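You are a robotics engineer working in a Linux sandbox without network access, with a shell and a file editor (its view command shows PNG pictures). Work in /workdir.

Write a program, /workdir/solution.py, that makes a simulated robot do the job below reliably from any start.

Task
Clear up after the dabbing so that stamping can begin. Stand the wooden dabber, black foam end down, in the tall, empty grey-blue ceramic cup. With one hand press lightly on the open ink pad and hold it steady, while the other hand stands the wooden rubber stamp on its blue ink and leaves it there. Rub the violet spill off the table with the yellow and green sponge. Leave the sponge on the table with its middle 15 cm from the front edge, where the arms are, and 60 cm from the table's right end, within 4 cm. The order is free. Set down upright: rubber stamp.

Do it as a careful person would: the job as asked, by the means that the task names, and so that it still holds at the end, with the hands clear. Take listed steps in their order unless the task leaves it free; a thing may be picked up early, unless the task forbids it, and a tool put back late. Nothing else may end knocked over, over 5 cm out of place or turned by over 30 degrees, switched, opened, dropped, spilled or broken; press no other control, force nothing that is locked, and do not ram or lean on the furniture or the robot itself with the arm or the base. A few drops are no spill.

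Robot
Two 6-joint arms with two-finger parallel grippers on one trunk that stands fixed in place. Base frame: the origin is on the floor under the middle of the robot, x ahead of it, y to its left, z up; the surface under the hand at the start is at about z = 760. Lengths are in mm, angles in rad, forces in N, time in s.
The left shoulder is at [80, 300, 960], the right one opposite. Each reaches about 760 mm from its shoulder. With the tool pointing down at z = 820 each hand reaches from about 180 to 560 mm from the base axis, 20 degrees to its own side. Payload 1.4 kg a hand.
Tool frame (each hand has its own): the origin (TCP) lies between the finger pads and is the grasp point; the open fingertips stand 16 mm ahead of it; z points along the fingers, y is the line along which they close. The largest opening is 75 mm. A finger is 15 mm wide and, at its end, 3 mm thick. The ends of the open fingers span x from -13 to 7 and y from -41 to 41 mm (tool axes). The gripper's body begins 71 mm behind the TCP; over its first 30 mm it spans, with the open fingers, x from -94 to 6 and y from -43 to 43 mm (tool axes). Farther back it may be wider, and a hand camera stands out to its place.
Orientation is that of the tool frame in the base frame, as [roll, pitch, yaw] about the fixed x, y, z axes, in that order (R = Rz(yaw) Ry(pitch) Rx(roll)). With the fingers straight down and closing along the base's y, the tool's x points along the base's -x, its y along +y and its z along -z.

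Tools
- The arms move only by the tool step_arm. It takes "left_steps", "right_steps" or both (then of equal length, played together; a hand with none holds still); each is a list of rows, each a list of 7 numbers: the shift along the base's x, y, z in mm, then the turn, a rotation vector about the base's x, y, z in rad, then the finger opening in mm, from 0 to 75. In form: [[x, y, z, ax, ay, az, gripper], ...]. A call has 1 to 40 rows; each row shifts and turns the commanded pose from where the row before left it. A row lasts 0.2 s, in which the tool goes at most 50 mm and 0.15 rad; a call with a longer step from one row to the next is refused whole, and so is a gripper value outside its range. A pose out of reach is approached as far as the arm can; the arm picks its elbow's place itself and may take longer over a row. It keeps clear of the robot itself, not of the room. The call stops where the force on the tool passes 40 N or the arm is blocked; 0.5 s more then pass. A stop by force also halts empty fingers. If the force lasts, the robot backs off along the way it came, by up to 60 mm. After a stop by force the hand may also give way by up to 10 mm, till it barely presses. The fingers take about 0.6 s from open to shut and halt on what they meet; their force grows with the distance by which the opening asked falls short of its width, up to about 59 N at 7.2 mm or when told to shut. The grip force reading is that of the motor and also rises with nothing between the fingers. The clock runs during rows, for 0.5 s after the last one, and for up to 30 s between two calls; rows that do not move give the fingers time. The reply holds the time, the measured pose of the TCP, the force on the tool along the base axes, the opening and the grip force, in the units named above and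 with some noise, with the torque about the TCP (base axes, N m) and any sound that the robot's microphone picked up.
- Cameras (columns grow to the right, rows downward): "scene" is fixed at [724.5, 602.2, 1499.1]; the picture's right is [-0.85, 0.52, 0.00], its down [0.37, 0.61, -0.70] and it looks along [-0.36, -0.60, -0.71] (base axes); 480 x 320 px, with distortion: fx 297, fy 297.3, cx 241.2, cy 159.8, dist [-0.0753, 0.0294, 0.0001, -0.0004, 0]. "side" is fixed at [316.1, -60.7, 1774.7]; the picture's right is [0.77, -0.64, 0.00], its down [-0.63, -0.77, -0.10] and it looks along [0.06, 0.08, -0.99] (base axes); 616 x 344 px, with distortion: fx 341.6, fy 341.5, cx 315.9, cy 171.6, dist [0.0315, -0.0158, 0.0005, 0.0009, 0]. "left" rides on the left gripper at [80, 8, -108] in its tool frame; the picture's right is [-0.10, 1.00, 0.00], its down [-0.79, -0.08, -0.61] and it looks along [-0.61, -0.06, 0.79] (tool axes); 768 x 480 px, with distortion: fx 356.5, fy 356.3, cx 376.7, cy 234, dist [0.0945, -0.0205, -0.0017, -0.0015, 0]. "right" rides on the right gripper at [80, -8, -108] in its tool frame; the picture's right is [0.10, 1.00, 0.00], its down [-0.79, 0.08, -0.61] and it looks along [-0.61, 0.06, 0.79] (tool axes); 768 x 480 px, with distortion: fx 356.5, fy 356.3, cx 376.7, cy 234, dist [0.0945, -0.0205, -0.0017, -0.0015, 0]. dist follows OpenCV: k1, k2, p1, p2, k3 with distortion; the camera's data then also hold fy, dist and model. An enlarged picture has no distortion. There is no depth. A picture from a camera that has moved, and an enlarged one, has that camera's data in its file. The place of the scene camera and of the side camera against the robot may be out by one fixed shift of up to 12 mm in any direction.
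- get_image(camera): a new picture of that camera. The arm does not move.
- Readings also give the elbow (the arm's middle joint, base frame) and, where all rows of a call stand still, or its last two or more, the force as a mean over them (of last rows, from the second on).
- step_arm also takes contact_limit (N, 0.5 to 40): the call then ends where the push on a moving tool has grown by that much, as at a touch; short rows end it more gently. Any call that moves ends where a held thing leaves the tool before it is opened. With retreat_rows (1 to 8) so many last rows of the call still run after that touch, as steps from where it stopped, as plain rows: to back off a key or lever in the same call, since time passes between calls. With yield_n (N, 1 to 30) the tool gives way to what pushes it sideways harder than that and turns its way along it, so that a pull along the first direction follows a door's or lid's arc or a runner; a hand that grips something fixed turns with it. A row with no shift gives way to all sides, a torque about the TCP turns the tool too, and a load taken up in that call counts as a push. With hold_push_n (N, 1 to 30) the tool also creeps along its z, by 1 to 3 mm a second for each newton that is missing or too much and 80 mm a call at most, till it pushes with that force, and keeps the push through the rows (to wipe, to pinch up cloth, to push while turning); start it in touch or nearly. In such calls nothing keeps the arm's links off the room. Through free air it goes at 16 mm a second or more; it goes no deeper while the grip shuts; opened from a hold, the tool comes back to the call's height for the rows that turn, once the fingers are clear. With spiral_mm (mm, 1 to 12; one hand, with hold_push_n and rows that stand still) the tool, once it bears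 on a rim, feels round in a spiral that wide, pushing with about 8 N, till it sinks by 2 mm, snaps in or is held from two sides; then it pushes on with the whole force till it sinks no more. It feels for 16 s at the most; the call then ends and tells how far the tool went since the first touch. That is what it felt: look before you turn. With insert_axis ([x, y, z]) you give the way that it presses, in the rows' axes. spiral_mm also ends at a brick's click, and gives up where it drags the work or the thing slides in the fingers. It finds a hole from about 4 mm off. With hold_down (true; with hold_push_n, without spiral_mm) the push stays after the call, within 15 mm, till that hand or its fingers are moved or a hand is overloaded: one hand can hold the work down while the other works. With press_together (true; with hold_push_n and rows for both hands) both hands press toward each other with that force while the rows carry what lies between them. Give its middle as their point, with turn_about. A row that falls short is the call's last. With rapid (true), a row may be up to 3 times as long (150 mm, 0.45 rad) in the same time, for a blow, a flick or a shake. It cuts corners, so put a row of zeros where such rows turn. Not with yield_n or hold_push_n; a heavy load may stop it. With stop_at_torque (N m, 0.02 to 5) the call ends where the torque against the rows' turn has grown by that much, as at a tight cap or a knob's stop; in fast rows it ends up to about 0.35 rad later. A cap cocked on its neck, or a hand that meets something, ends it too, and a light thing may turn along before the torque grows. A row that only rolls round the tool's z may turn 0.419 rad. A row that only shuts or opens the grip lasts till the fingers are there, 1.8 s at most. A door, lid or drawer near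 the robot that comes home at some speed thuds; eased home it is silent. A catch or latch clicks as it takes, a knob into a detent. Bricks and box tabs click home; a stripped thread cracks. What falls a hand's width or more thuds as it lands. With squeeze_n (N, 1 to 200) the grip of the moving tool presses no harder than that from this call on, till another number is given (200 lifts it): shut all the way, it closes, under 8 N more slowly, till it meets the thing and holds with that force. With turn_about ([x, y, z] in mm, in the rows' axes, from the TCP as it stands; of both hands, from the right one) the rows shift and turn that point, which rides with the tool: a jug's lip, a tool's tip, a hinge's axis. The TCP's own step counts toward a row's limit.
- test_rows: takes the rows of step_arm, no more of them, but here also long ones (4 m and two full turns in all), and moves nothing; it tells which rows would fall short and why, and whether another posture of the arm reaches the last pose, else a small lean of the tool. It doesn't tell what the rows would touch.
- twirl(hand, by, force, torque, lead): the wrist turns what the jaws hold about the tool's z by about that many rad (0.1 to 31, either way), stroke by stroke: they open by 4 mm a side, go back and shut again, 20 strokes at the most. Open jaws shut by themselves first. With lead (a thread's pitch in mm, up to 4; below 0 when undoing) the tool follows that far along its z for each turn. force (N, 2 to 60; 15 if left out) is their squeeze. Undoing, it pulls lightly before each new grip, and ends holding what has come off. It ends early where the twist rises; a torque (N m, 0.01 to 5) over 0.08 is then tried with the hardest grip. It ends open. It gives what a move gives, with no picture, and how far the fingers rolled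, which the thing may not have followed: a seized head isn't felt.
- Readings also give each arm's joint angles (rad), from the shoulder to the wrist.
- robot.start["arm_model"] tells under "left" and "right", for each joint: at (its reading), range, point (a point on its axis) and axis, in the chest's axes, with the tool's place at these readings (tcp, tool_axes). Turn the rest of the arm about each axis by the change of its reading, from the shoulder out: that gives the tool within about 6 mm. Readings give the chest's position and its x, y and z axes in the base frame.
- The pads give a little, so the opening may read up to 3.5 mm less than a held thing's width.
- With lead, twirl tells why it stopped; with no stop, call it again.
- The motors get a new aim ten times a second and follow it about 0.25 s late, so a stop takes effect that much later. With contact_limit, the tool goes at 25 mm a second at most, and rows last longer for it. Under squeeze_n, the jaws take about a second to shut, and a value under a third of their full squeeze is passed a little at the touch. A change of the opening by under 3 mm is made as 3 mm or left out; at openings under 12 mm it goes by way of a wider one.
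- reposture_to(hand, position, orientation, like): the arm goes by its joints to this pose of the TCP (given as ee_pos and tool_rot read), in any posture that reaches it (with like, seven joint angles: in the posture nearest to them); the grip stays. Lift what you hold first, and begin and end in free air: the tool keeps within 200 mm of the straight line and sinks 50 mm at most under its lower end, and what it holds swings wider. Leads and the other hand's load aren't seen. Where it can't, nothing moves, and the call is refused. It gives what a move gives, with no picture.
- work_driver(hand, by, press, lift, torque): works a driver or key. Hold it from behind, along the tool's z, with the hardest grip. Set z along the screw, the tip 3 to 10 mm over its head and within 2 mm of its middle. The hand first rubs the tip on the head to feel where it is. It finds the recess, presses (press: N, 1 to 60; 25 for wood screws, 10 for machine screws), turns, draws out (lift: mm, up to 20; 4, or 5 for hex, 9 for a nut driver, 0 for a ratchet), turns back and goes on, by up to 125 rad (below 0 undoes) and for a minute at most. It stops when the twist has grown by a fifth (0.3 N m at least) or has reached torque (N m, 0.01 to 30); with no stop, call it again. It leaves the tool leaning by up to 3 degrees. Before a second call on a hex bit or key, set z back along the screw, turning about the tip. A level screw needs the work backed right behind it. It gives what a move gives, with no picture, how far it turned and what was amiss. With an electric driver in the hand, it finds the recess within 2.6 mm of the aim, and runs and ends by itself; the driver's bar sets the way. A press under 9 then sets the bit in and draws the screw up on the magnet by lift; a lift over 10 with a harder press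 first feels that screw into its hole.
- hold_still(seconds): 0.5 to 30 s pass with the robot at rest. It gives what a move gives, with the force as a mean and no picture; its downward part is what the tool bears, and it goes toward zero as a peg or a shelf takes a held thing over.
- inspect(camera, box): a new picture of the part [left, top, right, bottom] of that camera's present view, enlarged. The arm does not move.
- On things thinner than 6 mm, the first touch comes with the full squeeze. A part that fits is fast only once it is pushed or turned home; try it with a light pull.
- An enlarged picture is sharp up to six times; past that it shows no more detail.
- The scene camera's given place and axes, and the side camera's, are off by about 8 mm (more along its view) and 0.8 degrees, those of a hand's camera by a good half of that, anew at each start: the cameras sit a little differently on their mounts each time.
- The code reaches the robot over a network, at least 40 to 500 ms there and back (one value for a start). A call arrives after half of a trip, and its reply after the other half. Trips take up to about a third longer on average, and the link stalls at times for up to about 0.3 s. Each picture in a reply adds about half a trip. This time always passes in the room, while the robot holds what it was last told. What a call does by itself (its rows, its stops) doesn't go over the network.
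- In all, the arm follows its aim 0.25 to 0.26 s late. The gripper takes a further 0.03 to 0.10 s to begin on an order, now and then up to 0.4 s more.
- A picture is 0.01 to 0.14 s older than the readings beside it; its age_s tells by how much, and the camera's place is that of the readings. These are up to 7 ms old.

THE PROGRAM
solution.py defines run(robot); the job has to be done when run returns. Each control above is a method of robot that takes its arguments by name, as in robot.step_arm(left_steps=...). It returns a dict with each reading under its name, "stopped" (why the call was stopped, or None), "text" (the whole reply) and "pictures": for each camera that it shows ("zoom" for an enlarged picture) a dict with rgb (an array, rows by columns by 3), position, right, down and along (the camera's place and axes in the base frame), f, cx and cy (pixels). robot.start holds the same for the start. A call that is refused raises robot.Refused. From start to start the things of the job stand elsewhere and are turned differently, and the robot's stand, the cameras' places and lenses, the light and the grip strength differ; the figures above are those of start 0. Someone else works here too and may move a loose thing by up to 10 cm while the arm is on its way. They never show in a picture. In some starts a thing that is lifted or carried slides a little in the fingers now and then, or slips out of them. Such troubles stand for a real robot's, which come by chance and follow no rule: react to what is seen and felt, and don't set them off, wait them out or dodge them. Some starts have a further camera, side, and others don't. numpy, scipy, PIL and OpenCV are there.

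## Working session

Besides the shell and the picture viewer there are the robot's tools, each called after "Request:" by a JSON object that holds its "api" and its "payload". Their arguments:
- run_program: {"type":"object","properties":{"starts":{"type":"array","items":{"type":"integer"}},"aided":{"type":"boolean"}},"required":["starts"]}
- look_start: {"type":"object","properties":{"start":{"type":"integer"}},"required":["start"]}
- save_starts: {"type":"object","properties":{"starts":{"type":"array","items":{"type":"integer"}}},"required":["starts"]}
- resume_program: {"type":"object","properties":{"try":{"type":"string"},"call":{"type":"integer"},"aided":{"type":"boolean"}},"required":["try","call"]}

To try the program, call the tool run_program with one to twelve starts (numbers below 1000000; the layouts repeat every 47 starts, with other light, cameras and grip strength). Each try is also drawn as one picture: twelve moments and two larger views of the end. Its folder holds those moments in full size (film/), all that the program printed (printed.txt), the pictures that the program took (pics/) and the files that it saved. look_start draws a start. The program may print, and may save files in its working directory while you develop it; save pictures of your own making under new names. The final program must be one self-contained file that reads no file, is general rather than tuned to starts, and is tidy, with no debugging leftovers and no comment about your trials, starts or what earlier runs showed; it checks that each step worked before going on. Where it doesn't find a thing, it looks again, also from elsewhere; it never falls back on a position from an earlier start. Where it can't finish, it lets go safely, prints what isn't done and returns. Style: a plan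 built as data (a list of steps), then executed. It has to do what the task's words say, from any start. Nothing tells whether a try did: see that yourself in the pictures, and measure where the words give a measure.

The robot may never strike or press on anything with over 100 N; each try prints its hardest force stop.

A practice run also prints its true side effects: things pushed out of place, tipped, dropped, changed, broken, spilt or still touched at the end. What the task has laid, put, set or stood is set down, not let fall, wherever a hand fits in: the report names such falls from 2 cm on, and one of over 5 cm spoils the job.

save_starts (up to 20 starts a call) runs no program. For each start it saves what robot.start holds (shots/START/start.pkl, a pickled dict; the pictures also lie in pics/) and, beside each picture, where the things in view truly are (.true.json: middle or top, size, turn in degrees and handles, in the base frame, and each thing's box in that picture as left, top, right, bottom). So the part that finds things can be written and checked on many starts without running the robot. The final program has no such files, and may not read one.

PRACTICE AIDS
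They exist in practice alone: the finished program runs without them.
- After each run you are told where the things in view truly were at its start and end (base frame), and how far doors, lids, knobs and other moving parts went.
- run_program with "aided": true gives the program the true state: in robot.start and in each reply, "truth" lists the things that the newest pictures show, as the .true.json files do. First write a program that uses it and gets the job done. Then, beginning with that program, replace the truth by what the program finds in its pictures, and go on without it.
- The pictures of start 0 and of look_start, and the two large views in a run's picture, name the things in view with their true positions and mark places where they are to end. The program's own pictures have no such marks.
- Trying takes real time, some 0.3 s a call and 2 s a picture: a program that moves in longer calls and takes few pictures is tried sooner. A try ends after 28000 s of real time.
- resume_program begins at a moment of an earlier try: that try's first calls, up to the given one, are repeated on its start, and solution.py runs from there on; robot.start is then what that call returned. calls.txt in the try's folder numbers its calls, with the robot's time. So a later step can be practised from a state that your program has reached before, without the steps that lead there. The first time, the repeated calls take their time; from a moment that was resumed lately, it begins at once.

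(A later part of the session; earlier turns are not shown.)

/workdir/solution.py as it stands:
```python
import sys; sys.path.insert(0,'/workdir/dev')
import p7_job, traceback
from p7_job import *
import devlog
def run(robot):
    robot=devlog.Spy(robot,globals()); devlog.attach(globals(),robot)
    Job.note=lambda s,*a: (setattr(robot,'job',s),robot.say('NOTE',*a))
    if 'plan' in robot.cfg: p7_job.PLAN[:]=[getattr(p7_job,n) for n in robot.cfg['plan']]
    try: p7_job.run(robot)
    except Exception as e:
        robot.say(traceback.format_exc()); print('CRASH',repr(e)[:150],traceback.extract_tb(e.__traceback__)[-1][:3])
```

```bash
cd /workdir; cat > dev/probe.py <<'EOF'
def run(robot):
    print(robot.start["text"][:1500])
    robot.get_image(camera="side")
    robot.get_image(camera="scene")
    robot.get_image(camera="left")
EOF
cp dev/probe.py solution.py; sed -n 140,183p runs/054_start858260/calls.txt | head -3; grep -n "look\|NOTE\| l \| r " runs/054_start858260/log.txt | sed -n '/2[2-9][0-9]\.[0-9] #/p' | cut -c1-230 | head -70
```

```text
140 216.4 s get_image
141 218.3 s step_arm
142 218.4 s get_image
197: 220.5 #144   l 1 [6.3 0.4 5.9] -> [469.2 362.5 846.1] F [-2.7  0.6  1.6] w 66.0 0.0   
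199: 220.5 #145 look 23 left None 0.00 cam [-0.4  1.1  0.1] [ 1.7 -0.2  0.5 -0.6 -2.9 -1.9] 
200: 221.7 #146   l 1 [ 0.  -2.8  0. ] -> [469.6 360.2 846. ] F [-2.5  0.4  2.2] w 66.0 0.0   
201: 223.3 #147   l 5 [ 21.2  -0.6 -28.7] -> [489.2 359.1 817.7] F [-3.2  1.8  1. ] w 66.0 0.0   
202: 225.9 #148   l 5 [0. 0. 0.] -> [491.7 359.2 819.5] F [-1.1 -0.4  1.4] w 29.9 33.9 {'squeeze_n': 35}  
203: 227.6 #149   l 5 [-0.1 -0.  40.3] -> [488.  358.2 850.3] F [ 0.2  0.3 -3.5] w 29.9 34.2   
204: 227.6 #150 look 24 left None 0.00 cam [-0.4  1.   0.1] [ 1.6 -0.2  0.5 -0.6 -2.9 -1.9] load 0.88 at [52.7  0.2 31.8] axis [-86.6  -0.7 -50.1] err [0.1 2.5 1.5]
205: 227.6 #150 NOTE press right 1.7606876098887732 0.35444360899017635 [-46.6  35.2  10.3]
206: 233.2 #151   r 22 [311.6 306.4 -41.2] -> [570.7 -29.  929.4] F [ 0.4 -0.7  1.6] w 0.0 26.1   
208: 233.2 #152 look 25 right pad 0.86 cam [-1.8  0.5  0.4] [-0.  -1.   0.8 -1.   0.4  2.7] 
209: 235.6 #153   r 7 [  15.6  151.5 -136.6] -> [587.  123.2 791.4] F [-6.9 -7.5  5.3] w 0.0 25.7   
210: 235.6 #154 look 26 right None 0.00 cam [-1.   0.3  0.2] [-0.  -1.   0.8 -1.   0.4  2.7] 
212: 236.9 #155   r 2 [ 4.3  7.4 -0.5] -> [593.8 131.3 794.4] F [-8.2 -7.4  3.6] w 0.0 25.9   
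213: 237.8 #156   r 1 [-2.5 -0.7 -3.5] -> [591.6 132.1 793.1] F [-1.3 -2.8  2.2] w 0.0 25.6   
214: 238.6 #157   r 1 [-0.3 -1.5 -2.2] -> [591.1 131.5 790. ] F [ 0.6  0.4 -1.3] w 0.0 26.6   
215: 245.2 #158   r 30 [0. 0. 0.] -> [586.  128.  771.2] F [-0.1  0.1  5.2] w 0.0 26.0 {'hold_push_n': 3.0, 'insert_axis': [-0.3113611749512397, -0.2605582442521076, -0.9138728686667761], 'hold_down': True}  
216: 245.2 #158 NOTE pressed [-1.2  0.8  4.5]
217: 245.2 #158 NOTE hold -32.425484716800156 39.38902036345803 8.181642479421498 [-0.1, 0.1, 5.2]
218: 250.8 #159   l 23 [  20.2 -207.2   66.2] -> [512.6 154.  926.6] F [-9.4  4.6 -3.3] w 29.9 33.7   
220: 250.8 #160 look 27 left pad 0.87 cam [-0.4  0.8 -0.6] [ 1.7 -0.1  0.4 -0.5 -2.7 -2. ] load 0.00 at [52.7  0.2 31.8] axis [-86.6  -0.7 -50.1] err [ 2.8  0.8 -2.8]
221: 255.9 #161   l 20 [ 118.7 -112.5  -52.8] -> [630.4  40.2 877.8] F [-1.2  1.   1.7] w 29.9 34.2   
223: 255.9 #162 look 28 left None 0.00 cam [-0.1  0.3 -0.2] [ 1.7 -0.1  0.4 -0.5 -2.7 -2. ] load 0.88 at [52.4  0.1 32.1] axis [-86.5  -0.7 -50.1] err [ 4.9 -0.2  1.5]
226: 257.4 #164   l 1 [ 0.   1.9 -4.5] -> [631.5  40.8 873.4] F [0.6 0.5 2.2] w 29.9 33.9   
227: 258.7 #165   l 3 [ -1.    1.2 -26.1] -> [630.6  41.1 846.8] F [ 7.  -0.4  0.2] w 29.9 34.3   
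228: 258.7 #165 NOTE hold -32.72958960588119 42.056141468040806 8.245297042922402 [1.1, 0.3, 6.5]
229: 261.9 #166   l 13 [0. 0. 0.] -> [632.5  40.5 831.8] F [-1.5  0.2  2.9] w 29.9 34.3 {'hold_push_n': 2.2, 'insert_axis': [-0.0, -0.0, -1.0]}  
230: 263.8 #167   l 4 [0. 0. 0.] -> [631.8  41.6 820. ] F [-3.4  0.3  0.8] w 59.8 0.1   
231: 265.6 #168   l 5 [-0.1  0.  40. ] -> [627.3  43.5 842.1] F [-7.2  1.2 -1.3] w 59.8 0.1   
232: 266.7 #169   l 2 [ 4.4 -1.9 17.9] -> [632.1  40.3 861.7] F [ 4.4 -1.6 -2. ] w 59.8 0.1   
233: 270.7 #170   l 17 [-371.9  293.   110.5] -> [265.1 331.6 980.2] F [ 4.1 -0.1  2.3] w 59.8 0.1   
234: 272.6 #171   r 6 [ 8.7  7.6 30. ] -> [586.6 127.5 772.4] F [1.3 1.3 1. ] w 0.0 26.3   
235: 274.4 #172   r 6 [ 8.   8.3 28.3] -> [586.1 127.2 773.5] F [ 0.3  0.6 -0.5] w 0.0 26.2   
236: 276.1 #173   r 5 [ 8.5  8.6 27.2] -> [585.4 127.4 774.9] F [ 0.4  0.6 -2.6] w 0.0 26.1   
237: 277.7 #174   r 5 [ 9.2  8.4 25.8] -> [594.4 135.6 798. ] F [-0.9 -0.7  0.2] w 0.0 25.9   
238: 278.8 #175   r 2 [-8.3 -7.2 12.8] -> [588.2 130.  816.7] F [ 5.4  5.8 -3.3] w 0.0 26.6   
239: 285.3 #176   r 29 [-327.1 -460.9  154.6] -> [ 262.8 -325.4  979.1] F [ 3.   0.6 -1.6] w 0.0 25.9   
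240: 288.4 #177   l 12 [ 249.1 -267.6  -49.8] -> [510.3  68.1 935. ] F [-10.1   4.8  -3.1] w 59.8 0.0   
245: 288.4 #178 look 29 left stamp 0.85 cam [-0.2  1.2 -0.2] [ 1.7 -0.   0.4 -0.2 -2.6 -1.8] 
250: 288.4 #179 look 30 left None 0.00 cam [-0.2  1.3 -0.2] [ 1.7 -0.   0.3 -0.2 -2.6 -1.8] 
252: 288.4 #179 NOTE stamp [-0.4  0.5 -0. ] -2.161082591107621
253: 288.4 #179 NOTE STEP leave the sponge at its place
254: 292.2 #180   r 12 [ 226.1   13.8 -121.7] -> [ 483.6 -313.8  862.1] F [-8.8  2.8  0.2] w 0.0 26.4   
256: 292.2 #181 look 31 right sponge 0.98 cam [1.4 0.3 0.7] [-0.2 -0.6  0.5 -1.1  0.7  2.8] 
257: 292.2 #181 NOTE sponge [ 4.8  1.  16. ] [ 439.  -255.7  760. ] 5.8686844021552025
258: 295.6 #182   l 12 [-248.7  263.9   36.5] -> [266.3 327.1 968.2] F [ 6.  -1.2  3. ] w 59.8 0.0   
259: 298.4 #183   r 11 [-227.8  -19.7  107.6] -> [ 262.7 -331.   969.1] F [3.5 0.8 1.9] w 0.0 26.3   
```

Request:
{"api": "resume_program", "payload": {"try": "053_start858260", "call": 163}}

```text
start 858260: the program ran to its end; ended at 239 s after 3 calls; force stops 0; side effects: stamp is still touched; ink pad is still touched; picture: runs/055_start858260/film.png
truly, at the start (base frame, mm): varnish dabber middle [463.0, 189.0, 810.0], turned -66.0 degrees; brush pot middle [591.0, -82.0, 807.0], turned -40.0 degrees; rubber stamp middle [490.0, 360.0, 799.0], turned 72.0 degrees; ink pad middle [629.0, 84.0, 768.0], turned 0.0 degrees; ink pad top [629.0, 48.0, 774.0], turned 0.0 degrees; sponge middle [390.0, -275.0, 776.0]; craft table top [688.0, -50.0, 760.0], turned -90.0 degrees; yellow wide brush middle [660.0, 409.0, 765.0], turned 3.0 degrees; paint rag middle [637.0, -466.0, 761.0], its own corners [[556.0, -399.0, 761.0], [575.0, -546.0, 763.0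], [717.0, -531.0, 767.0], [704.0, -386.0, 762.0]], 100% lying open; turntable plate middle [700.0, 280.0, 801.0], turned to -0.0 degrees (shut 0.0, open 360.0); painting turntable middle [700.0, 280.0, 776.0], turned -90.0 degrees; paint palette middle [694.0, -247.0, 765.0], turned -89.0 degrees; old silver disc middle [640.0, 530.0, 761.0], turned -78.0 degrees; yellow wide brush bristles middle [753.0, 414.0, 766.0], turned to 0.3 degrees (shut 0.0, open 65.0); rinse jar middle [770.0, -415.0, 805.0], turned -90.0 degrees; half-painted disc middle [746.0, -69.0, 761.0], turned 12.0 degrees
truly, at the end (base frame, mm): varnish dabber middle [596.0, -76.0, 816.0], turned -62.0 degrees; brush pot middle [590.0, -81.0, 807.0], turned -40.0 degrees; rubber stamp middle [647.0, 197.0, 841.0], turned 0.0 degrees; ink pad middle [631.0, 83.0, 768.0], turned -1.0 degrees; ink pad top [630.0, 47.0, 774.0], turned -1.0 degrees; sponge middle [438.0, -258.0, 776.0]; craft table top [688.0, -50.0, 760.0], turned -90.0 degrees; turntable plate middle [700.0, 280.0, 801.0], turned to 9.6 degrees (shut 0.0, open 360.0); brown flat brush bristles middle [745.0, -18.0, 766.0], turned to 0.2 degrees (shut 0.0, open 65.0); bouquet disc middle [790.0, 85.0, 761.0], turned -90.0 degrees; yellow wide brush middle [660.0, 409.0, 765.0], turned 3.0 degrees; half-painted disc middle [746.0, -69.0, 761.0], turned 12.0 degrees; stirring stick middle [870.0, 285.0, 761.0], turned -82.0 degrees; yellow wide brush bristles middle [753.0, 414.0, 766.0], turned to 0.3 degrees (shut 0.0, open 65.0); brown flat brush middle [790.0, -92.0, 765.0], turned 121.0 degrees; red liner brush bristles middle [906.0, 104.0, 763.0], turned to 0.8 degrees (shut 0.0, open 65.0)
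truly, parts that move: turntable plate turns from 0 (shut) to 360 (open) degrees: -0 at the start, -0 to 9.6 on the way, 9.6 at the end; yellow wide brush bristles turns from 0 (shut) to 65 (open) degrees: 0.3 at the start, 0.3 to 0.3 on the way, 0.3 at the end; brown flat brush bristles turns from 0 (shut) to 65 (open) degrees: 0.2 at the start, 0.2 to 0.2 on the way, 0.2 at the end; blue round brush bristles turns from 0 (shut) to 65 (open) degrees: 0.3 at the start, 0.3 to 0.3 on the way, 0.3 at the end; red liner brush bristles turns from 0 (shut) to 65 (open) degrees: 0.8 at the start, 0.8 to 0.8 on the way, 0.8 at the end
time: 238.3
left_ee_pos: [650.3, 192.3, 855.3]
left_tool_rot: [3.021, 0.913, 1.961]
left_ft_force: [-11.6, -0.7, 1.2]
left_ft_torque: [0.08, 0.07, 0.04]
left_grip_width: 29.2
left_grip_force: 33.5
left_joint angles: [0.037, 1.002, 0.0, 1.012, 0.506, 0.843, -0.841]
left_elbow: [301.9, 291.1, 1102.0]
right_ee_pos: [587.4, 108.3, 773.3]
right_tool_rot: [1.974, 0.003, 1.562]
right_ft_force: [0.3, -0.2, 7.8]
right_still pressing with: 3
right_ft_torque: [-0.19, 0.13, 0.06]
right_grip_width: 0.0
right_grip_force: 26.1
right_joint angles: [0.775, 1.248, 0.0, 1.283, -0.417, 2.278, 1.941]
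right_elbow: [253.1, -110.9, 1044.1]
left joints allow a turn about the tool's z of: [1.222, -2.967]
chest position: [-0.0, 0.1, 960.1]
chest axes: [[1.0, 0.0, 0.0002], [0.0, 1.0, 0.0], [-0.0002, 0.0, 1.0]]
```

Request:
{"api": "resume_program", "payload": {"try": "053_start858260", "call": 168}}

```text
start 858260: the program ran to its end; ended at 244 s after 3 calls; force stops 0; side effects: stamp is still touched; ink pad is still touched; picture: runs/056_start858260/film.png
truly, at the start (base frame, mm): varnish dabber middle [463.0, 189.0, 810.0], turned -66.0 degrees; brush pot middle [591.0, -82.0, 807.0], turned -40.0 degrees; rubber stamp middle [490.0, 360.0, 799.0], turned 72.0 degrees; ink pad middle [629.0, 84.0, 768.0], turned 0.0 degrees; ink pad top [629.0, 48.0, 774.0], turned 0.0 degrees; sponge middle [390.0, -275.0, 776.0]; craft table top [688.0, -50.0, 760.0], turned -90.0 degrees; yellow wide brush middle [660.0, 409.0, 765.0], turned 3.0 degrees; paint rag middle [637.0, -466.0, 761.0], its own corners [[556.0, -399.0, 761.0], [575.0, -546.0, 763.0], [717.0, -531.0, 767.0], [704.0, -386.0, 762.0]], 100% lying open; turntable plate middle [700.0, 280.0, 801.0], turned to -0.0 degrees (shut 0.0, open 360.0); painting turntable middle [700.0, 280.0, 776.0], turned -90.0 degrees; paint palette middle [694.0, -247.0, 765.0], turned -89.0 degrees; old silver disc middle [640.0, 530.0, 761.0], turned -78.0 degrees; yellow wide brush bristles middle [753.0, 414.0, 766.0], turned to 0.3 degrees (shut 0.0, open 65.0); rinse jar middle [770.0, -415.0, 805.0], turned -90.0 degrees; half-painted disc middle [746.0, -69.0, 761.0], turned 12.0 degrees
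truly, at the end (base frame, mm): varnish dabber middle [596.0, -76.0, 816.0], turned -62.0 degrees; brush pot middle [590.0, -81.0, 807.0], turned -40.0 degrees; rubber stamp middle [636.0, 204.0, 804.0], turned 4.0 degrees; ink pad middle [631.0, 83.0, 768.0], turned -1.0 degrees; ink pad top [630.0, 47.0, 774.0], turned -1.0 degrees; sponge middle [438.0, -258.0, 776.0]; craft table top [688.0, -50.0, 760.0], turned -90.0 degrees; turntable plate middle [700.0, 280.0, 801.0], turned to -74.0 degrees (shut 0.0, open 360.0); painting turntable middle [700.0, 280.0, 776.0], turned -90.0 degrees; brown flat brush bristles middle [745.0, -18.0, 766.0], turned to 0.2 degrees (shut 0.0, open 65.0); bouquet disc middle [790.0, 85.0, 761.0], turned -90.0 degrees; yellow wide brush middle [660.0, 409.0, 765.0], turned 3.0 degrees; half-painted disc middle [746.0, -69.0, 761.0], turned 12.0 degrees; yellow wide brush bristles middle [753.0, 414.0, 766.0], turned to 0.3 degrees (shut 0.0, open 65.0); stirring stick middle [870.0, 285.0, 761.0], turned -82.0 degrees; brown flat brush middle [790.0, -92.0, 765.0], turned 121.0 degrees
truly, parts that move: turntable plate turns from 0 (shut) to 360 (open) degrees: -0 at the start, -74 to 14.3 on the way, -74 at the end; yellow wide brush bristles turns from 0 (shut) to 65 (open) degrees: 0.3 at the start, 0.3 to 0.3 on the way, 0.3 at the end; brown flat brush bristles turns from 0 (shut) to 65 (open) degrees: 0.2 at the start, 0.2 to 0.2 on the way, 0.2 at the end; red liner brush bristles turns from 0 (shut) to 65 (open) degrees: 0.8 at the start, 0.8 to 0.8 on the way, 0.8 at the end
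time: 243.6
left_ee_pos: [635.7, 205.2, 811.7]
left_tool_rot: [-3.107, 0.84, 2.131]
left_ft_force: [7.7, -1.5, 5.2]
left_ft_torque: [-0.2, 0.15, -0.06]
left_grip_width: 29.2
left_grip_force: 31.5
left_joint angles: [0.023, 1.066, 0.0, 1.016, 0.543, 0.876, -0.813]
left_elbow: [310.9, 294.1, 1087.0]
right_ee_pos: [587.7, 108.3, 773.4]
right_tool_rot: [1.97, 0.002, 1.56]
right_ft_force: [-0.3, -1.4, 7.6]
right_still pressing with: 3
right_ft_torque: [-0.15, 0.04, -0.01]
right_grip_width: 0.0
right_grip_force: 26.1
right_joint angles: [0.775, 1.25, 0.0, 1.283, -0.422, 2.281, 1.941]
right_elbow: [253.1, -110.9, 1043.1]
left joints allow a turn about the tool's z of: [1.222, -2.967]
chest position: [-0.1, 0.0, 960.1]
chest axes: [[1.0, 0.0, 0.0002], [0.0, 1.0, 0.0001], [-0.0002, -0.0001, 1.0]]
```

```bash
cd /workdir; cp dev/bak/sol_052.py solution.py; ls -t dev/*.py | head -50 | tr '\n' ' '; echo; cat dev/p2_arm.py; cat dev/dv.py | head -60; grep -h -A8 -i "turntable" shots/0/pics/000_scene.true.json | head -80
```

```text
dev/probe.py dev/mont52.py dev/p7_job.py dev/devlog.py dev/p5_eyes.py dev/p6_handle.py dev/build.py dev/p4_rig.py dev/dbg.py dev/rec48.py dev/exp_rel.py dev/exp_res.py dev/fake.py dev/p1_vision.py dev/lds.py dev/rec70.py dev/rel.py dev/p3_find.py dev/e7.py dev/t37.py dev/e6.py dev/t39.py dev/t38.py dev/t36.py dev/p3b_table.py dev/e5.py dev/p2_arm.py dev/e4.py dev/t35.py dev/t34.py dev/st2.py dev/t33.py dev/t32.py dev/t31.py dev/t30.py dev/t_rub.py dev/devsol.py dev/dbg_drop.py dev/tune_st.py dev/st.py dev/looks.py dev/sm.py dev/e3.py dev/e2.py dev/e1.py dev/t25.py dev/tile.py dev/x1.py dev/t24.py dev/t23.py 
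from p1_vision import *


# ---------------------------------------------------------------- the arms' kinematics

SIDE = {"left": 1.0, "right": -1.0}
OTHER = {"left": "right", "right": "left"}
UPPER_ARM, FOREARM, WRIST, HAND, TCP_OFFSET, ELBOW_OFFSET = 263.95, 252.2, 74.1, 166.1, 44.2, 0.2403
# Usable ranges of base yaw, shoulder, elbow, wrist pitch, wrist yaw and roll.
# The elbow stays bent, as its friction reads as a large force when it is straight.
JOINT_LOW = np.array([-2.3, -1.2, 0.61, -1.53, -1.39, -2.05])
JOINT_HIGH = np.array([2.3, 2.0, 2.94, 1.53, 1.39, 2.05])
SOFTNESS = np.array([1, 1, 1, 5, 5, 5])


def aimed(heading, tilt, roll=0.0):
    """Tool turns whose z leans by tilt from straight down toward heading, then rolled about z."""
    angles = np.stack(np.broadcast_arrays(heading, np.pi - np.asarray(tilt), roll), -1)
    return Rotation.from_euler("ZYZ", angles).as_matrix()


def arm_base(hand):
    return np.array([60.0, 300.0 * SIDE[hand], 960.0])


def joints_for(hand, tools):
    """Joint angles, elbow up, for a row of tool poses; a pose too far away gets a straight elbow."""
    x, z = tools.turn[:, :, 0], tools.turn[:, :, 2]
    wrist = tools.at - HAND * z - TCP_OFFSET * x - arm_base(hand)
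    yaw = np.arctan2(wrist[:, 1], wrist[:, 0])
    across = level(yaw + np.pi / 2)
    pitch = np.arctan2((z * level(yaw)).sum(1), z[:, 2]) % (2 * np.pi)
    out = norm(wrist[:, :2], axis=1) - 20 - WRIST * np.sin(pitch)
    rise = wrist[:, 2] - WRIST * np.cos(pitch)
    bend = np.arccos(np.clip((out ** 2 + rise ** 2 - UPPER_ARM ** 2 - FOREARM ** 2)
                             / (2 * UPPER_ARM * FOREARM), -1, 1))
    shoulder = np.arctan2(out, rise) - np.arctan2(FOREARM * np.sin(bend), UPPER_ARM + FOREARM * np.cos(bend))
    elbow = bend + ELBOW_OFFSET
    unrolled = np.cos(pitch)[:, None] * level(yaw) - np.sin(pitch)[:, None] * UP
    roll = np.arctan2((x * np.cross(z, unrolled)).sum(1), (x * unrolled).sum(1))
    sideways = np.arcsin(np.clip((z * across).sum(1), -1, 1))
    return np.column_stack([yaw, shoulder, elbow, pitch - shoulder - elbow, sideways, roll])


def links_for(hand, joints):
    """The tool poses, and the shoulder, elbow, wrist and wrist motor, for a row of joint angles."""
    yaw, shoulder, elbow, wrist, sideways, roll = joints.T
    ahead = level(yaw)

    def along(angle):
        return np.sin(angle)[:, None] * ahead + np.cos(angle)[:, None] * UP

    pitch = shoulder + elbow + wrist
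    points = [arm_base(hand) + 20 * ahead]
    points.append(points[-1] + UPPER_ARM * along(shoulder))
    points.append(points[-1] + FOREARM * along(shoulder + elbow - ELBOW_OFFSET))
    centre = points[-1] + WRIST * along(pitch)
    unrolled = along(pitch + np.pi / 2)
    points.append(centre - 55 * unrolled)
    z = np.cos(sideways)[:, None] * along(pitch) + np.sin(sideways)[:, None] * level(yaw + np.pi / 2)
    x = np.cos(roll)[:, None] * unrolled + np.sin(roll)[:, None] * np.cross(z, unrolled)
    return Pose(centre + HAND * z + TCP_OFFSET * x, np.stack([x, np.cross(z, x), z], -1)), points


def nudged(hand, tools, offsets):
    """Where a tool pose, or a row of them, gets to if the joints turn a little further."""
    joints = joints_for(hand, Pose.row([tools]))
    moved = links_for(hand, joints + offsets)[0] * links_for(hand, joints)[0].inverse() * tools
    return moved[0] if tools.at.ndim == offsets.ndim == 1 else moved


def leverage(hand, tool):
    """How the turn of each joint shifts and turns the tool."""
    moved = nudged(hand, tool, 1e-4 * np.eye(6))
    return np.hstack([moved.at - tool.at, spin_between(tool.turn, moved.turn)]).T / 1e-4


def give(hand, tool):
    """How the soft joints let the tool give way to a force, up to a factor."""
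    levers = leverage(hand, tool)[:3]
    return (levers * SOFTNESS) @ levers.T


def sinking(hand, tool):
    """The shift, 1 mm deep, to command for a push straight down: the soft joints give way aslant."""
    way = give(hand, tool)[2]
    return -way / way[2]


def joint_slack(joints):
    return np.minimum(joints - JOINT_LOW, JOINT_HIGH - joints).min(1)


# ---------------------------------------------------------------- keeping clear

@lru_cache(maxsize=None)
def gripper_balls(opening):
    """Balls (x, y, z, radius in the tool frame) that fill the gripper; the fingertips come first."""
    sections = [(13.5, (4.5, -3), 1.2, 2.5), (3, (3.5, -5, -13), 2, 3.5), (-12, (2, -12, -26), 4, 5),
                (-28, (-2, -20, -42), 7, 9), (-46, (-6, -30, -55, -78), 11, 13),
                (-62, (-8, -32, -56, -80), 13, 14)]
    balls = [(x, sign * (opening / 2 + out), z, radius)
             for z, xs, out, radius in sections for x in xs for sign in (-1, 1)]
    balls += [(x, y, -74, 17) for x in (-10, -44, -78) for y in (-27, 0, 27)]
    balls += [(-44, 0, z, 33) for z in (-105, -135, -170)] + [(-80, 0, -98, 20)]
    balls += [(x, 0, -116, 8) for x in (5, 25, 45, 62)] + [(85, 0, -114, 22)]
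    return np.array(balls, float)


TIP_BALLS, FINGER_BALLS = 10, 22


def arm_balls(hand, joints, tools, opening):
    """The middles and radii of balls that fill an arm, for a row of joint angles and tool poses."""
    shoulder, elbow, wrist, motor = links_for(hand, joints)[1]
    own = gripper_balls(opening)
    links = [motor, wrist, elbow, (shoulder + elbow) / 2] + [wrist + (elbow - wrist) * s for s in (0.25, 0.5, 0.75)]
    return (np.concatenate([tools(own[:, :3]), np.stack(links, 1)], 1),
            np.append(own[:, 3], [42, 48, 50, 45, 45, 45, 45]))


def solids_of(parts):
    """Each part as a box with rounded upright edges: (middle, half sizes, corner radius)."""
    solids = []
    for _, points in parts:
        middle, half = (points.max(0) + points.min(0)) / 2, np.ptp(points, axis=0) / 2
        spare = norm(half[:2]) - norm((points - middle)[:, :2], axis=1).max()
        solids.append((middle, half, min(spare / (np.sqrt(2) - 1), half[:2].min())))
    return solids


SOLIDS = {name: solids_of(parts) for name, parts in SHAPES.items()}
# The far right of the table, seen from its front edge: other things may stand there, so the arms keep out.
SOLIDS["clutter"] = [(np.array([560.0, -800.0, 90.0]), np.array([320.0, 320.0, 90.0]), 0.0)]
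# The robot's trunk, beam, mast and arm bases, with the room that its own guard keeps round them.
SOLIDS["stand"] = [(np.array([x, y, top / 2]), np.array([deep, wide, top / 2]), corner)
                   for x, y, deep, wide, top, corner in
                   [(0, 0, 168, 390, 850, 0), (0, 0, 110, 390, 880, 0), (0, 0, 45, 45, 1750, 45),
                    (60, 300, 68, 68, 1000, 68), (60, -300, 68, 68, 1000, 68)]]


def outside(a, b):
    """The distance to a right-angled corner, from those to its two sides."""
    return np.sqrt(np.maximum(a, 0) ** 2 + np.maximum(b, 0) ** 2) + np.minimum(np.maximum(a, b), 0)


def distance_to(name, pose, points):
    """How far points lie from a thing."""
    x, y, z = np.moveaxis((points - pose.at) @ pose.turn, -1, 0)
    nearest = np.inf
    for middle, half, corner in SOLIDS[name]:
        long, wide = np.abs(x - middle[0]) - half[0] + corner, np.abs(y - middle[1]) - half[1] + corner
        nearest = np.minimum(nearest, outside(outside(long, wide) - corner, np.abs(z - middle[2]) - half[2]))
    return nearest


def shape_points(name, count=60):
    points = np.vstack([points for _, points in SHAPES[name]])
    return points[np.linspace(0, len(points) - 1, count).astype(int)]


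def ball_gap(middles, radii, others, far=60.0):
    """The gap between each set of balls in a row and one other set, as far as it matters."""
    centres, sizes = others
    gaps = np.full(middles.shape[:2], far)
    for group in np.array_split(np.arange(len(centres)), 1 + len(centres) // 30):
        middle = centres[group].mean(0)
        reach = (norm(centres[group] - middle, axis=1) + sizes[group]).max() + radii + far
        near = np.einsum("ijk,ijk->ij", middles - middle, middles - middle) < reach ** 2
        if near.any():
            found = (cdist(centres[group], middles[near]) - sizes[group, None]).min(0)
            gaps[near] = np.minimum(gaps[near], found - np.broadcast_to(radii, near.shape)[near])
    return gaps.min(1)
from common import *
from p1_vision import *
NAMES={'dabber':'varnish dabber','stamp':'rubber stamp','cup':'brush pot','pad':'ink pad','sponge':'sponge'}
def truepose(t):
    if 'corners' in t:
        c=np.array(t['corners']); e=[c[1]-c[0],c[2]-c[1]]; e=max(e,key=norm); return on_table(t['centre'],bearing(e))
    return on_table(t['centre'],rad(t['yaw']))
def draw(view,parts,pose,im,col=(255,0,0),k=1):
    for c,own,n in outline(view,parts,pose,3./k):
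        for p in view.project(pose(own)):
            cv2.circle(im,tuple(np.round((p+.5)*k-.5).astype(int).tolist()),0 if k==1 else 1,col,-1)
def cropfit(view,parts,pose,size=300):
    p=view.project(pose(np.vstack([x for _,x in parts]))); c=(p.min(0)+p.max(0))/2; r=np.ptp(p,axis=0).max()*.6
    k=size/(2*r); M=np.array([[k,0,size/2-k*c[0]],[0,k,size/2-k*c[1]]])
    im=cv2.warpAffine(view.rgb,M,(size,size),flags=cv2.INTER_CUBIC)
    for _,own,n in outline(view,parts,pose,6./k):
        for q in view.project(pose(own)): cv2.circle(im,tuple(np.round(M@[*q,1]).astype(int).tolist()),1,(255,0,0),-1)
    return im
def tcp(r,h): return Pose(r[h+'_ee_pos'],Rotation.from_euler('xyz',r[h+'_tool_rot']).as_matrix())
def fingermask(view):
    d=(view.colour('dark')>.4).astype('u1'); d=cv2.morphologyEx(d,cv2.MORPH_OPEN,np.ones((3,3),'u1'))
    n,l=cv2.connectedComponents(d); m=(l==l[470,380]).astype('u1'); m[:175]=0
    view.open=1-cv2.dilate(m,np.ones((5,5),'u1')).astype('f4')
def handfit(view,parts,guess,T,yaws=(0,)):
    best=None
    for y in yaws:
        for s in (.85,1,1.15):
            g=Pose(view.eye.at+(guess.at-view.eye.at)*s,spin(UP*y)@guess.turn)
            c=slide_shape(view,parts,g,70)
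            if best is None or c[0]>best[0]: best=c
    def prior(p):
        n=p.turn[:,2]
        return np.array([n[0]/.08,n[1]/.08,((T.at-p.at)@n-(T.at[2]-760))/10])
    p=fit_outline(view,parts,best[1],prior,(14,10,6,4,3,3))
    return p,best[0]
def handview(P,r,h,mount):
    v=View(P); H=tcp(r,h); v.eye=H*mount
    hide(v,finger_parts(r[h+'_grip_width']),H); v.open[335:]=0
    return v,H
def worldfit(v,H,poses):
    """true pose of the tool from all things in view"""
    items=[n for n in poses if agreement(v,SHAPES[n],poses[n])[1]>.45 and (poses[n].at-v.eye.at)@v.eye.turn[:,2]>40]
    if len(items)<2: return None
    items.sort(key=lambda n:-norm(poses[n].at-v.eye.at))
    parts=[(c,poses[n](p)) for n in items for c,p in SHAPES[n]]
    def prior(p): return np.append(spin_between(np.eye(3),p.turn)/.08,(p(H.at)-H.at)/15)
    best=None
    for w in [np.zeros(3)]+[s*.05*e for e in np.eye(3) for s in(1,-1)]:
        g=Pose(H.at-spin(w)@H.at,spin(w))
        p=fit_outline(v,parts,g,prior,(30,20,14,8,5,3,3))
        a=np.mean([agreement(v,SHAPES[n],p*poses[n])[0] for n in items])
        if best is None or a>best[0]: best=(a,p)
        if a>.85: break
    return best[0],best[1].inverse()*H,items
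{"time_s": 0.0, "things": [{"name": "varnish dabber", "centre": [439.0, 257.0, 810.0], "size": [25.0, 25.0, 100.0], "yaw": -12.0, "tilt": 0, "foot_top_z": [760.0, 860.0], "box": [259, 208, 268, 233]}, {"name": "brush pot", "centre": [576.0, -99.0, 807.0], "size": [70.0, 70.0, 95.0], "yaw": 2.0, "tilt": 0, "foot_top_z": [760.0, 855.0], "box": [153, 141, 179, 177]}, {"name": "rubber stamp", "centre": [593.0, 351.0, 799.0], "size": [62.0, 32.0, 78.0], "yaw": 142.0, "tilt": 0, "foot_top_z": [760.0, 838.0], "handles": [[593.0, 351.0, 821.0]], "box": [220, 267, 247, 292]}, {"name": "ink pad", "centre": [640.0, 63.0, 768.0], "size": [110.0, 144.0, 16.0], "yaw": 167.0, "tilt": 0, "foot_top_z": [760.0, 776.0], "box": [148, 187, 193, 237]}, {"name": "ink pad", "top": [648.0, 98.0, 774.0], "size": [96.0, 58.0], "yaw": 167.0}, {"name": "sponge", "centre": [442.0, -217.0, 776.0], "corners": [[496.0, -214.0, 763.0], [419.0, -168.0, 763.0], [388.0, -220.0, 777.0], [465.0, -266.0, 789.0]], "top_z": 792.0, "box": [175, 124, 203, 141]}, {"name": "craft table", "top": [738.0, -50.0, 760.0], "size": [1560.0, 760.0], "yaw": -90.0}, {"name": "paint rag", "centre": [687.0, -466.0, 761.0], "corners": [[767.0, -531.0, 767.0], [754.0, -386.0, 762.0], [606.0, -399.0, 761.0], [625.0, -546.0, 763.0]], "top_z": 767.0, "own_corners": [[606.0, -399.0, 761.0], [625.0, -546.0, 763.0], [767.0, -531.0, 767.0], [754.0, -386.0, 762.0]], "lies_open": 1.0, "box": [83, 107, 133, 140]}, {"name": "yellow wide brush", "centre": [710.0, 409.0, 765.0], "size": [167.0, 21.0, 11.0], "yaw": 3.0, "tilt": 0, "foot_top_z": [759.0, 771.0], "box": [212, 311, 234, 325]}, {"name": "turntable plate", "centre": [750.0, 280.0, 801.0], "handles": [[676.0, 280.0, 802.0]], "moves": "turns", "axis": [0.0, 0.0, 1.0], "pivot": [750.0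, 280.0, 799.0], "now": -0.0, "shut_open": [0.0, 360.0], "box": [125, 257, 193, 324]}, {"name": "paint palette", "centre": [744.0, -247.0, 765.0], "size": [182.0, 260.0, 11.0], "yaw": -89.0, "tilt": 0, "foot_top_z": [760.0, 771.0], "box": [64, 133, 152, 194]}, {"name": "painting turntable", "centre": [750.0, 280.0, 776.0], "size": [110.0, 110.0, 32.0], "yaw": -90.0, "tilt": 0, "foot_top_z": [760.0, 792.0]}, {"name": "old silver disc", "centre": [690.0, 530.0, 761.0], "size": [120.0, 120.0, 1.0], "yaw": -78.0, "tilt": 0, "foot_top_z": [760.0, 761.0]}, {"name": "rinse jar", "centre": [820.0, -415.0, 805.0], "size": [74.0, 74.0, 90.0], "yaw": -90.0, "tilt": 0, "foot_top_z": [760.0, 850.0], "box": [56, 117, 86, 148]}]}
```

```bash
cd /workdir; python3 - <<'EOF'
from PIL import Image
a=[Image.open(f'runs/053_start{s}/film.png').crop((0,0,1280,600)) for s in (459806,624614)]
M=Image.new('RGB',(1280,1200)); M.paste(a[0],(0,0)); M.paste(a[1],(0,600)); M.save('dev/v.png')
EOF
```

```text
(no output)
```

View /workdir/dev/v.png

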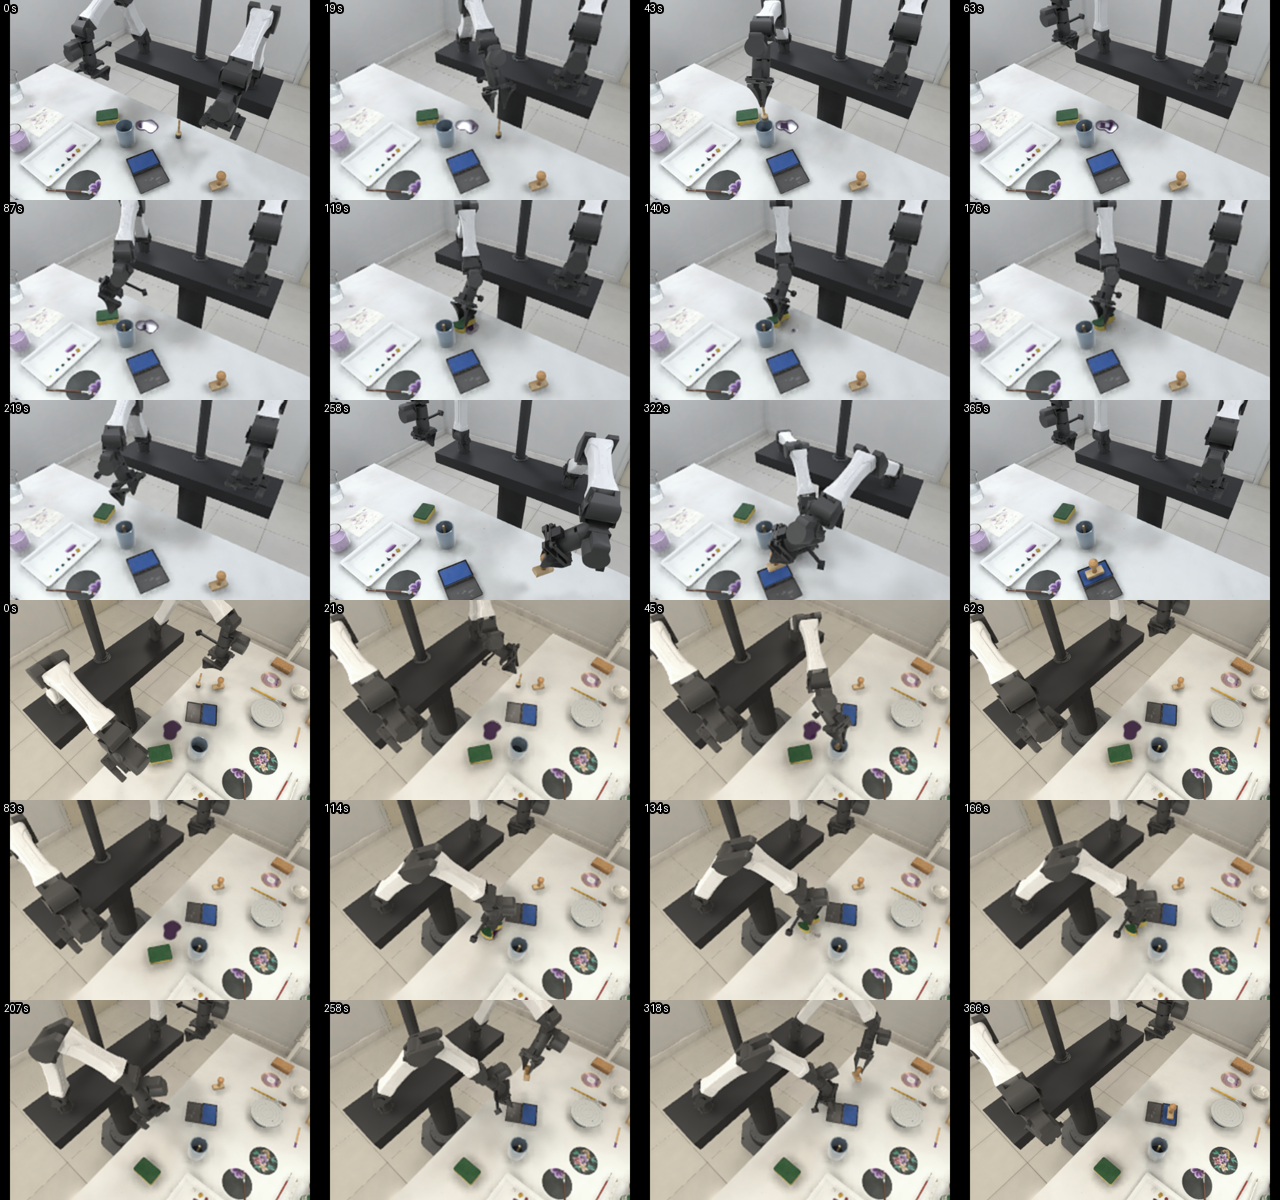

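```bash
cd /workdir/dev; cat fake.py; cat build.py; nproc
```

```text
# development only: kinematic stand-in for the robot and the eyes, to test the planning
import sys,time,pickle,io,contextlib
import p7_job
from p7_job import *
np.set_printoptions(linewidth=200,suppress=True,precision=1)
LAY=pickle.load(open('/workdir/dev/lay.pkl','rb'))
import os,traceback; GAPS=os.environ.get('GAPS'); ONPAD=os.environ.get('ONPAD')
WID={'dabber':8,'stamp':30,'sponge':26}
class Fake:
    class Refused(Exception): pass
    def __init__(s,lay,rng,move=0,drop=None):
        s.W={n:Pose(*p) for n,p in lay['things'].items()}; s.blot=lay['blot']; s.front=Pose(*lay['front']); s.corner=Pose(*lay['corner'])
        s.T={h:Pose([397,300*SIDE[h],886],aimed(0,0)) for h in SIDE}; s.w=dict.fromkeys(SIDE,75.); s.held={}; s.t=0; s.n=0; s.rng=rng; s.wet=True; s.drop=drop; s.log=[]; s.gap=(99,[]); s.dropped=''
        for _ in range(move): s.shove(rng.choice(list(s.W)))
        s.start=s.read()
    def free(s,n,p):
        pts=p(shape_points(n)); f=s.front.inverse()(pts)
        return f[:,0].min()>10 and f[:,0].max()<420 and all(distance_to(o,q,pts).min()>6 for o,q in s.W.items() if o!=n) and norm((s.blot-p.at)[:,:2],axis=1).min()>30
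    def shove(s,n):
        for _ in range(50):
            p=s.W[n].swung(UP*s.rng.uniform(-.4,.4),s.W[n].at).shifted(level(np.array(s.rng.uniform(0,7)))*s.rng.uniform(40,100))
            if s.free(n,p): s.W[n]=p; return
    def read(s):
        r=dict(stopped=None,time=s.t,pictures={})
        for h in SIDE:
            r[h+'_ee_pos']=s.T[h].at; r[h+'_tool_rot']=Rotation.from_matrix(s.T[h].turn).as_euler('xyz'); r[h+'_grip_width']=s.w[h]; r[h+'_grip_force']=20*(h in s.held); r[h+'_ft_force']=[0,0,5]
        return r
    def hold_still(s,seconds): return s.read()
    def step_arm(s,left_steps=None,right_steps=None,**o):
        h='left' if left_steps else 'right'; rows=np.array(left_steps or right_steps); s.n+=1; s.t+=.7+.2*len(rows)
        assert len(rows)<=40 and norm(rows[:,:3],axis=1).max()<=50 and norm(rows[:,3:6],axis=1).max()<=.15
        for r in rows:
            s.T[h]=Pose(s.T[h].at+r[:3],spin(r[3:6])@s.T[h].turn)
            if GAPS:
                B={}
                for k in SIDE:
                    T=Pose.row([s.T[k]]); m,rr=arm_balls(k,joints_for(k,T),T,s.w[k]); m=m[0]
                    if k in s.held: m=np.vstack([m,(s.T[k]*s.held[k][1])(shape_points(s.held[k][0]))]); rr=np.append(rr,np.zeros(60))
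                    B[k]=m,rr
                s.gap=min(s.gap,(round(float(ball_gap(B['left'][0][None],B['left'][1],B['right'])[0])),[f.name for f in traceback.extract_stack() if f.name in('locate','hover','set_down','park','hold_pad','take','lift_off','release')][-2:]))
            if h in s.held:
                n,g=s.held[h]; s.W[n]=s.T[h]*g
                if s.drop==n and s.W[n].at[2]>800 and s.rng.random()<.08:
                    for _ in range(30):
                        p=on_table(s.W[n].at+s.rng.normal(0,30,3),s.rng.uniform(0,7))*RESTS[n][s.rng.integers(1,len(RESTS[n]))][0]
                        if ONPAD:
                            q=s.W['pad']([s.rng.uniform(-35,35),s.rng.uniform(-55,55),0]); hh=14 if s.W['pad'].inverse()(q)[1]<0 else 5
                            p=on_table(q,s.rng.uniform(0,7)).shifted(hh*UP)*RESTS[n][s.rng.integers(1,len(RESTS[n]))][0]
                        if ONPAD or s.free(n,p): s.W[n]=p; del s.held[h]; s.drop=None; s.dropped='%s z%s x%s'%(p.at.round(),p.turn[:,2].round(1),p.turn[:,0].round(1)); break
        w=rows[-1,6]
        if 'hold_push_n' in o and not rows[:,:3].any():
            ax=np.array(o['insert_axis']); ax/=-ax[2]
            if h in s.held:
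                n,g=s.held[h]; s.T[h]=s.T[h].shifted(ax*12-12*UP if len(rows)==35 else ax*14); s.W[n]=s.T[h]*g
                if len(rows)==35: s.wet=False
            else: s.T[h]=s.T[h].shifted((ax*12-12*UP)*('hold_down' in o))
        if 'squeeze_n' in o:
            n=min(WID,key=lambda n:distance_to(n,s.W[n],s.T[h].at[None])[0])
            if distance_to(n,s.W[n],s.T[h].at[None])[0]<14: s.held[h]=n,s.T[h].inverse()*s.W[n]
        if h in s.held and w>WID[s.held[h][0]]+5: del s.held[h]
        s.w[h]=WID[s.held[h][0]] if h in s.held else w
        return s.read()
class V:
    def __init__(s,c): s.camera=c; s.open=None; s.carrier=R.T.get(c,Pose([700,600,1500])); s.mount=Pose(np.zeros(3))
    def scale(s,p): return 1
def einit(s,robot,belief,arms):
    s.robot,s.belief,s.arms=robot,belief,arms; s.fixed=['scene']
    s.mount={h:Pose([80,8*SIDE[h],-108]) for h in SIDE}
def know(s):
    for n,p in R.W.items():
        if n not in [x for x,_ in s.arms.held.values()] and not(n=='dabber' and norm((p.at-R.W['cup'].at)[:2])<20): s.belief.put(n,p,2.5); s.belief.lost.discard(n)
Eyes.__init__=einit; Eyes.view=lambda s,c:V(c); Eyes.zoom=lambda s,v,p:v
Eyes.look=lambda s,h,n=None:(know(s),(V(h),1.))[1]; Eyes.survey=lambda s,n,scan=True:(know(s),[])[1]; Eyes.unmoved=lambda s,h,n:True
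p7_job.hide=lambda *a:None
R=None
def edge(views,frame,across,along,turns):
    if abs(wrap(frame.yaw-R.front.yaw))<1: return 1000,R.front
    if views[0].camera not in SIDE and not R.seen_end: return 0,frame
    return 300,Pose(R.corner.at,frame.turn)
p7_job.find_edge=edge; p7_job.find_spill=lambda v,a:R.blot
def stains(v,area):
    m=(norm(area[...,None,:2]-R.blot[::9,:2],axis=-1).min(-1)<4)&R.wet; return m,m,np.ones(m.shape,bool)
p7_job.find_stains=stains
Job.wood_in_cup=lambda s,v: 100*(norm((R.W['dabber'].at-R.W['cup'].at)[:2])<20)
def trial(k,seed=0,move=0,drop=None,verbose=False):
    global R
    R=Fake(LAY[k],np.random.default_rng(seed*100+k),move,drop); R.seen_end=k==35 or seed%2; notes=[]
    Job.note=lambda s,*a: notes.append(a) or (verbose and sys.__stdout__.write('%d %s\n'%(R.t,a)))
    out=io.StringIO(); t=time.process_time()
    with contextlib.redirect_stdout(out):
        try: p7_job.run(R)
        except Setback as e: print('CRASH',e)
    pr=[a for a in notes if a[0]=='press']
    ok=[norm((R.W['dabber'].at-R.W['cup'].at)[:2])<10,norm(R.W['stamp'].at-R.W['pad'](INK))<12,not R.wet,norm((R.W['sponge'](MIDDLE['sponge'])-R.corner([150,600,0]))[:2])<15]
    return all(ok) and (drop or not out.getvalue()) and True,'%d/%d %s t%d cpu%d %s %s'%(k,seed,''.join('-+'[int(x)] for x in ok),R.t,time.process_time()-t,(R.gap if GAPS else R.dropped if drop else ' '.join('%s%.1f/%.2f'%(a[1][0],a[2],a[3]) for a in pr)),'; '.join(dict.fromkeys(x.split(': ')[-1] for x in out.getvalue().splitlines())))
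if __name__=='__main__':
    import argparse,multiprocessing as mp
    p=argparse.ArgumentParser(); p.add_argument('k',type=int,nargs='*'); p.add_argument('-s',type=int,default=0); p.add_argument('-m',type=int,default=0); p.add_argument('-d'); p.add_argument('-v',action='store_true'); p.add_argument('-a',action='store_true'); a=p.parse_args()
    jobs=[(k,a.s,a.m,a.d,a.v) for k in a.k or range(47)]
    res=mp.Pool(2).starmap(trial,jobs,1) if len(jobs)>1 else [trial(*jobs[0])]
    for ok,t in res:
        if a.a or not ok: print(t)
    print(sum(ok for ok,_ in res),'of',len(res))
# builds /workdir/solution.py from the p*.py sources
import re, ast, sys
parts='p1_vision p2_arm p3_find p3b_table p4_rig p5_eyes p6_handle p7_job'.split()
HEAD='''"""Clears up after the dabbing: dabber into the cup, spill rubbed off, stamp onto the held pad, sponge to its place.

The job is the list PLAN at the end of this file: each step has its actions, a check and a number of tries.
The things are found by fitting their known shapes to the pictures. A Kalman filter weighs all sightings and
also learns how far the cameras and the soft arms are off. Lengths are in mm, in the robot's base frame.
"""

'''
out=[]
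for p in parts:
    s=open('/workdir/dev/%s.py'%p).read()
    s=re.sub(r'^from p\w+ import \*\n+','',s)
    s=re.sub(r'    def (note|picture)\(self, \*what\):\n        pass\n\n','',s)
    s='\n'.join(l for l in s.split('\n') if not re.match(r'\s*((self|job)\.(note|picture)\(|self\.(last|last_load|last_caught|eased) = )',l))
    out.append(s.strip('\n'))
text=HEAD+'\n\n\n'.join(out)+'\n'
tree=ast.parse(text)
dest=sys.argv[1] if len(sys.argv)>1 else '/workdir/solution.py'
open(dest,'w').write(text)
# unused names
names=[n.id for n in ast.walk(tree) if isinstance(n,ast.Name) and isinstance(n.ctx,ast.Load)]+[n.attr for n in ast.walk(tree) if isinstance(n,ast.Attribute) and isinstance(n.ctx,ast.Load)]
for n in ast.walk(tree):
    if isinstance(n,(ast.FunctionDef,ast.ClassDef)) and n.name not in names and not n.name.startswith('__') and n.name!='run': print('unused def',n.name)
    if isinstance(n,ast.Attribute) and isinstance(n.ctx,ast.Store) and n.attr not in names: print('unused attr',n.attr,n.lineno)
    if isinstance(n,(ast.Import,ast.ImportFrom)):
        for a in n.names:
            if (a.asname or a.name) not in names: print('unused import',a.name)
    if isinstance(n,ast.FunctionDef):
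        loads={m.id for m in ast.walk(n) if isinstance(m,ast.Name) and isinstance(m.ctx,ast.Load)}
        for m in ast.walk(n):
            if isinstance(m,ast.Name) and isinstance(m.ctx,ast.Store) and m.id not in loads and m.id!='_': print('unused local',n.name,m.id,m.lineno)
        for a in n.args.args:
            if a.arg not in loads and a.arg!='self': print('unused arg',n.name,a.arg)
for n in tree.body:
    if isinstance(n,ast.Assign):
        for m in ast.walk(n):
            if isinstance(m,ast.Name) and isinstance(m.ctx,ast.Store) and m.id not in names and m.id!='_': print('unused global',m.id)
L=text.split('\n')
print(len(L),'lines; longer than 120:',[(i+1,len(l)) for i,l in enumerate(L) if len(l)>120])
2
```

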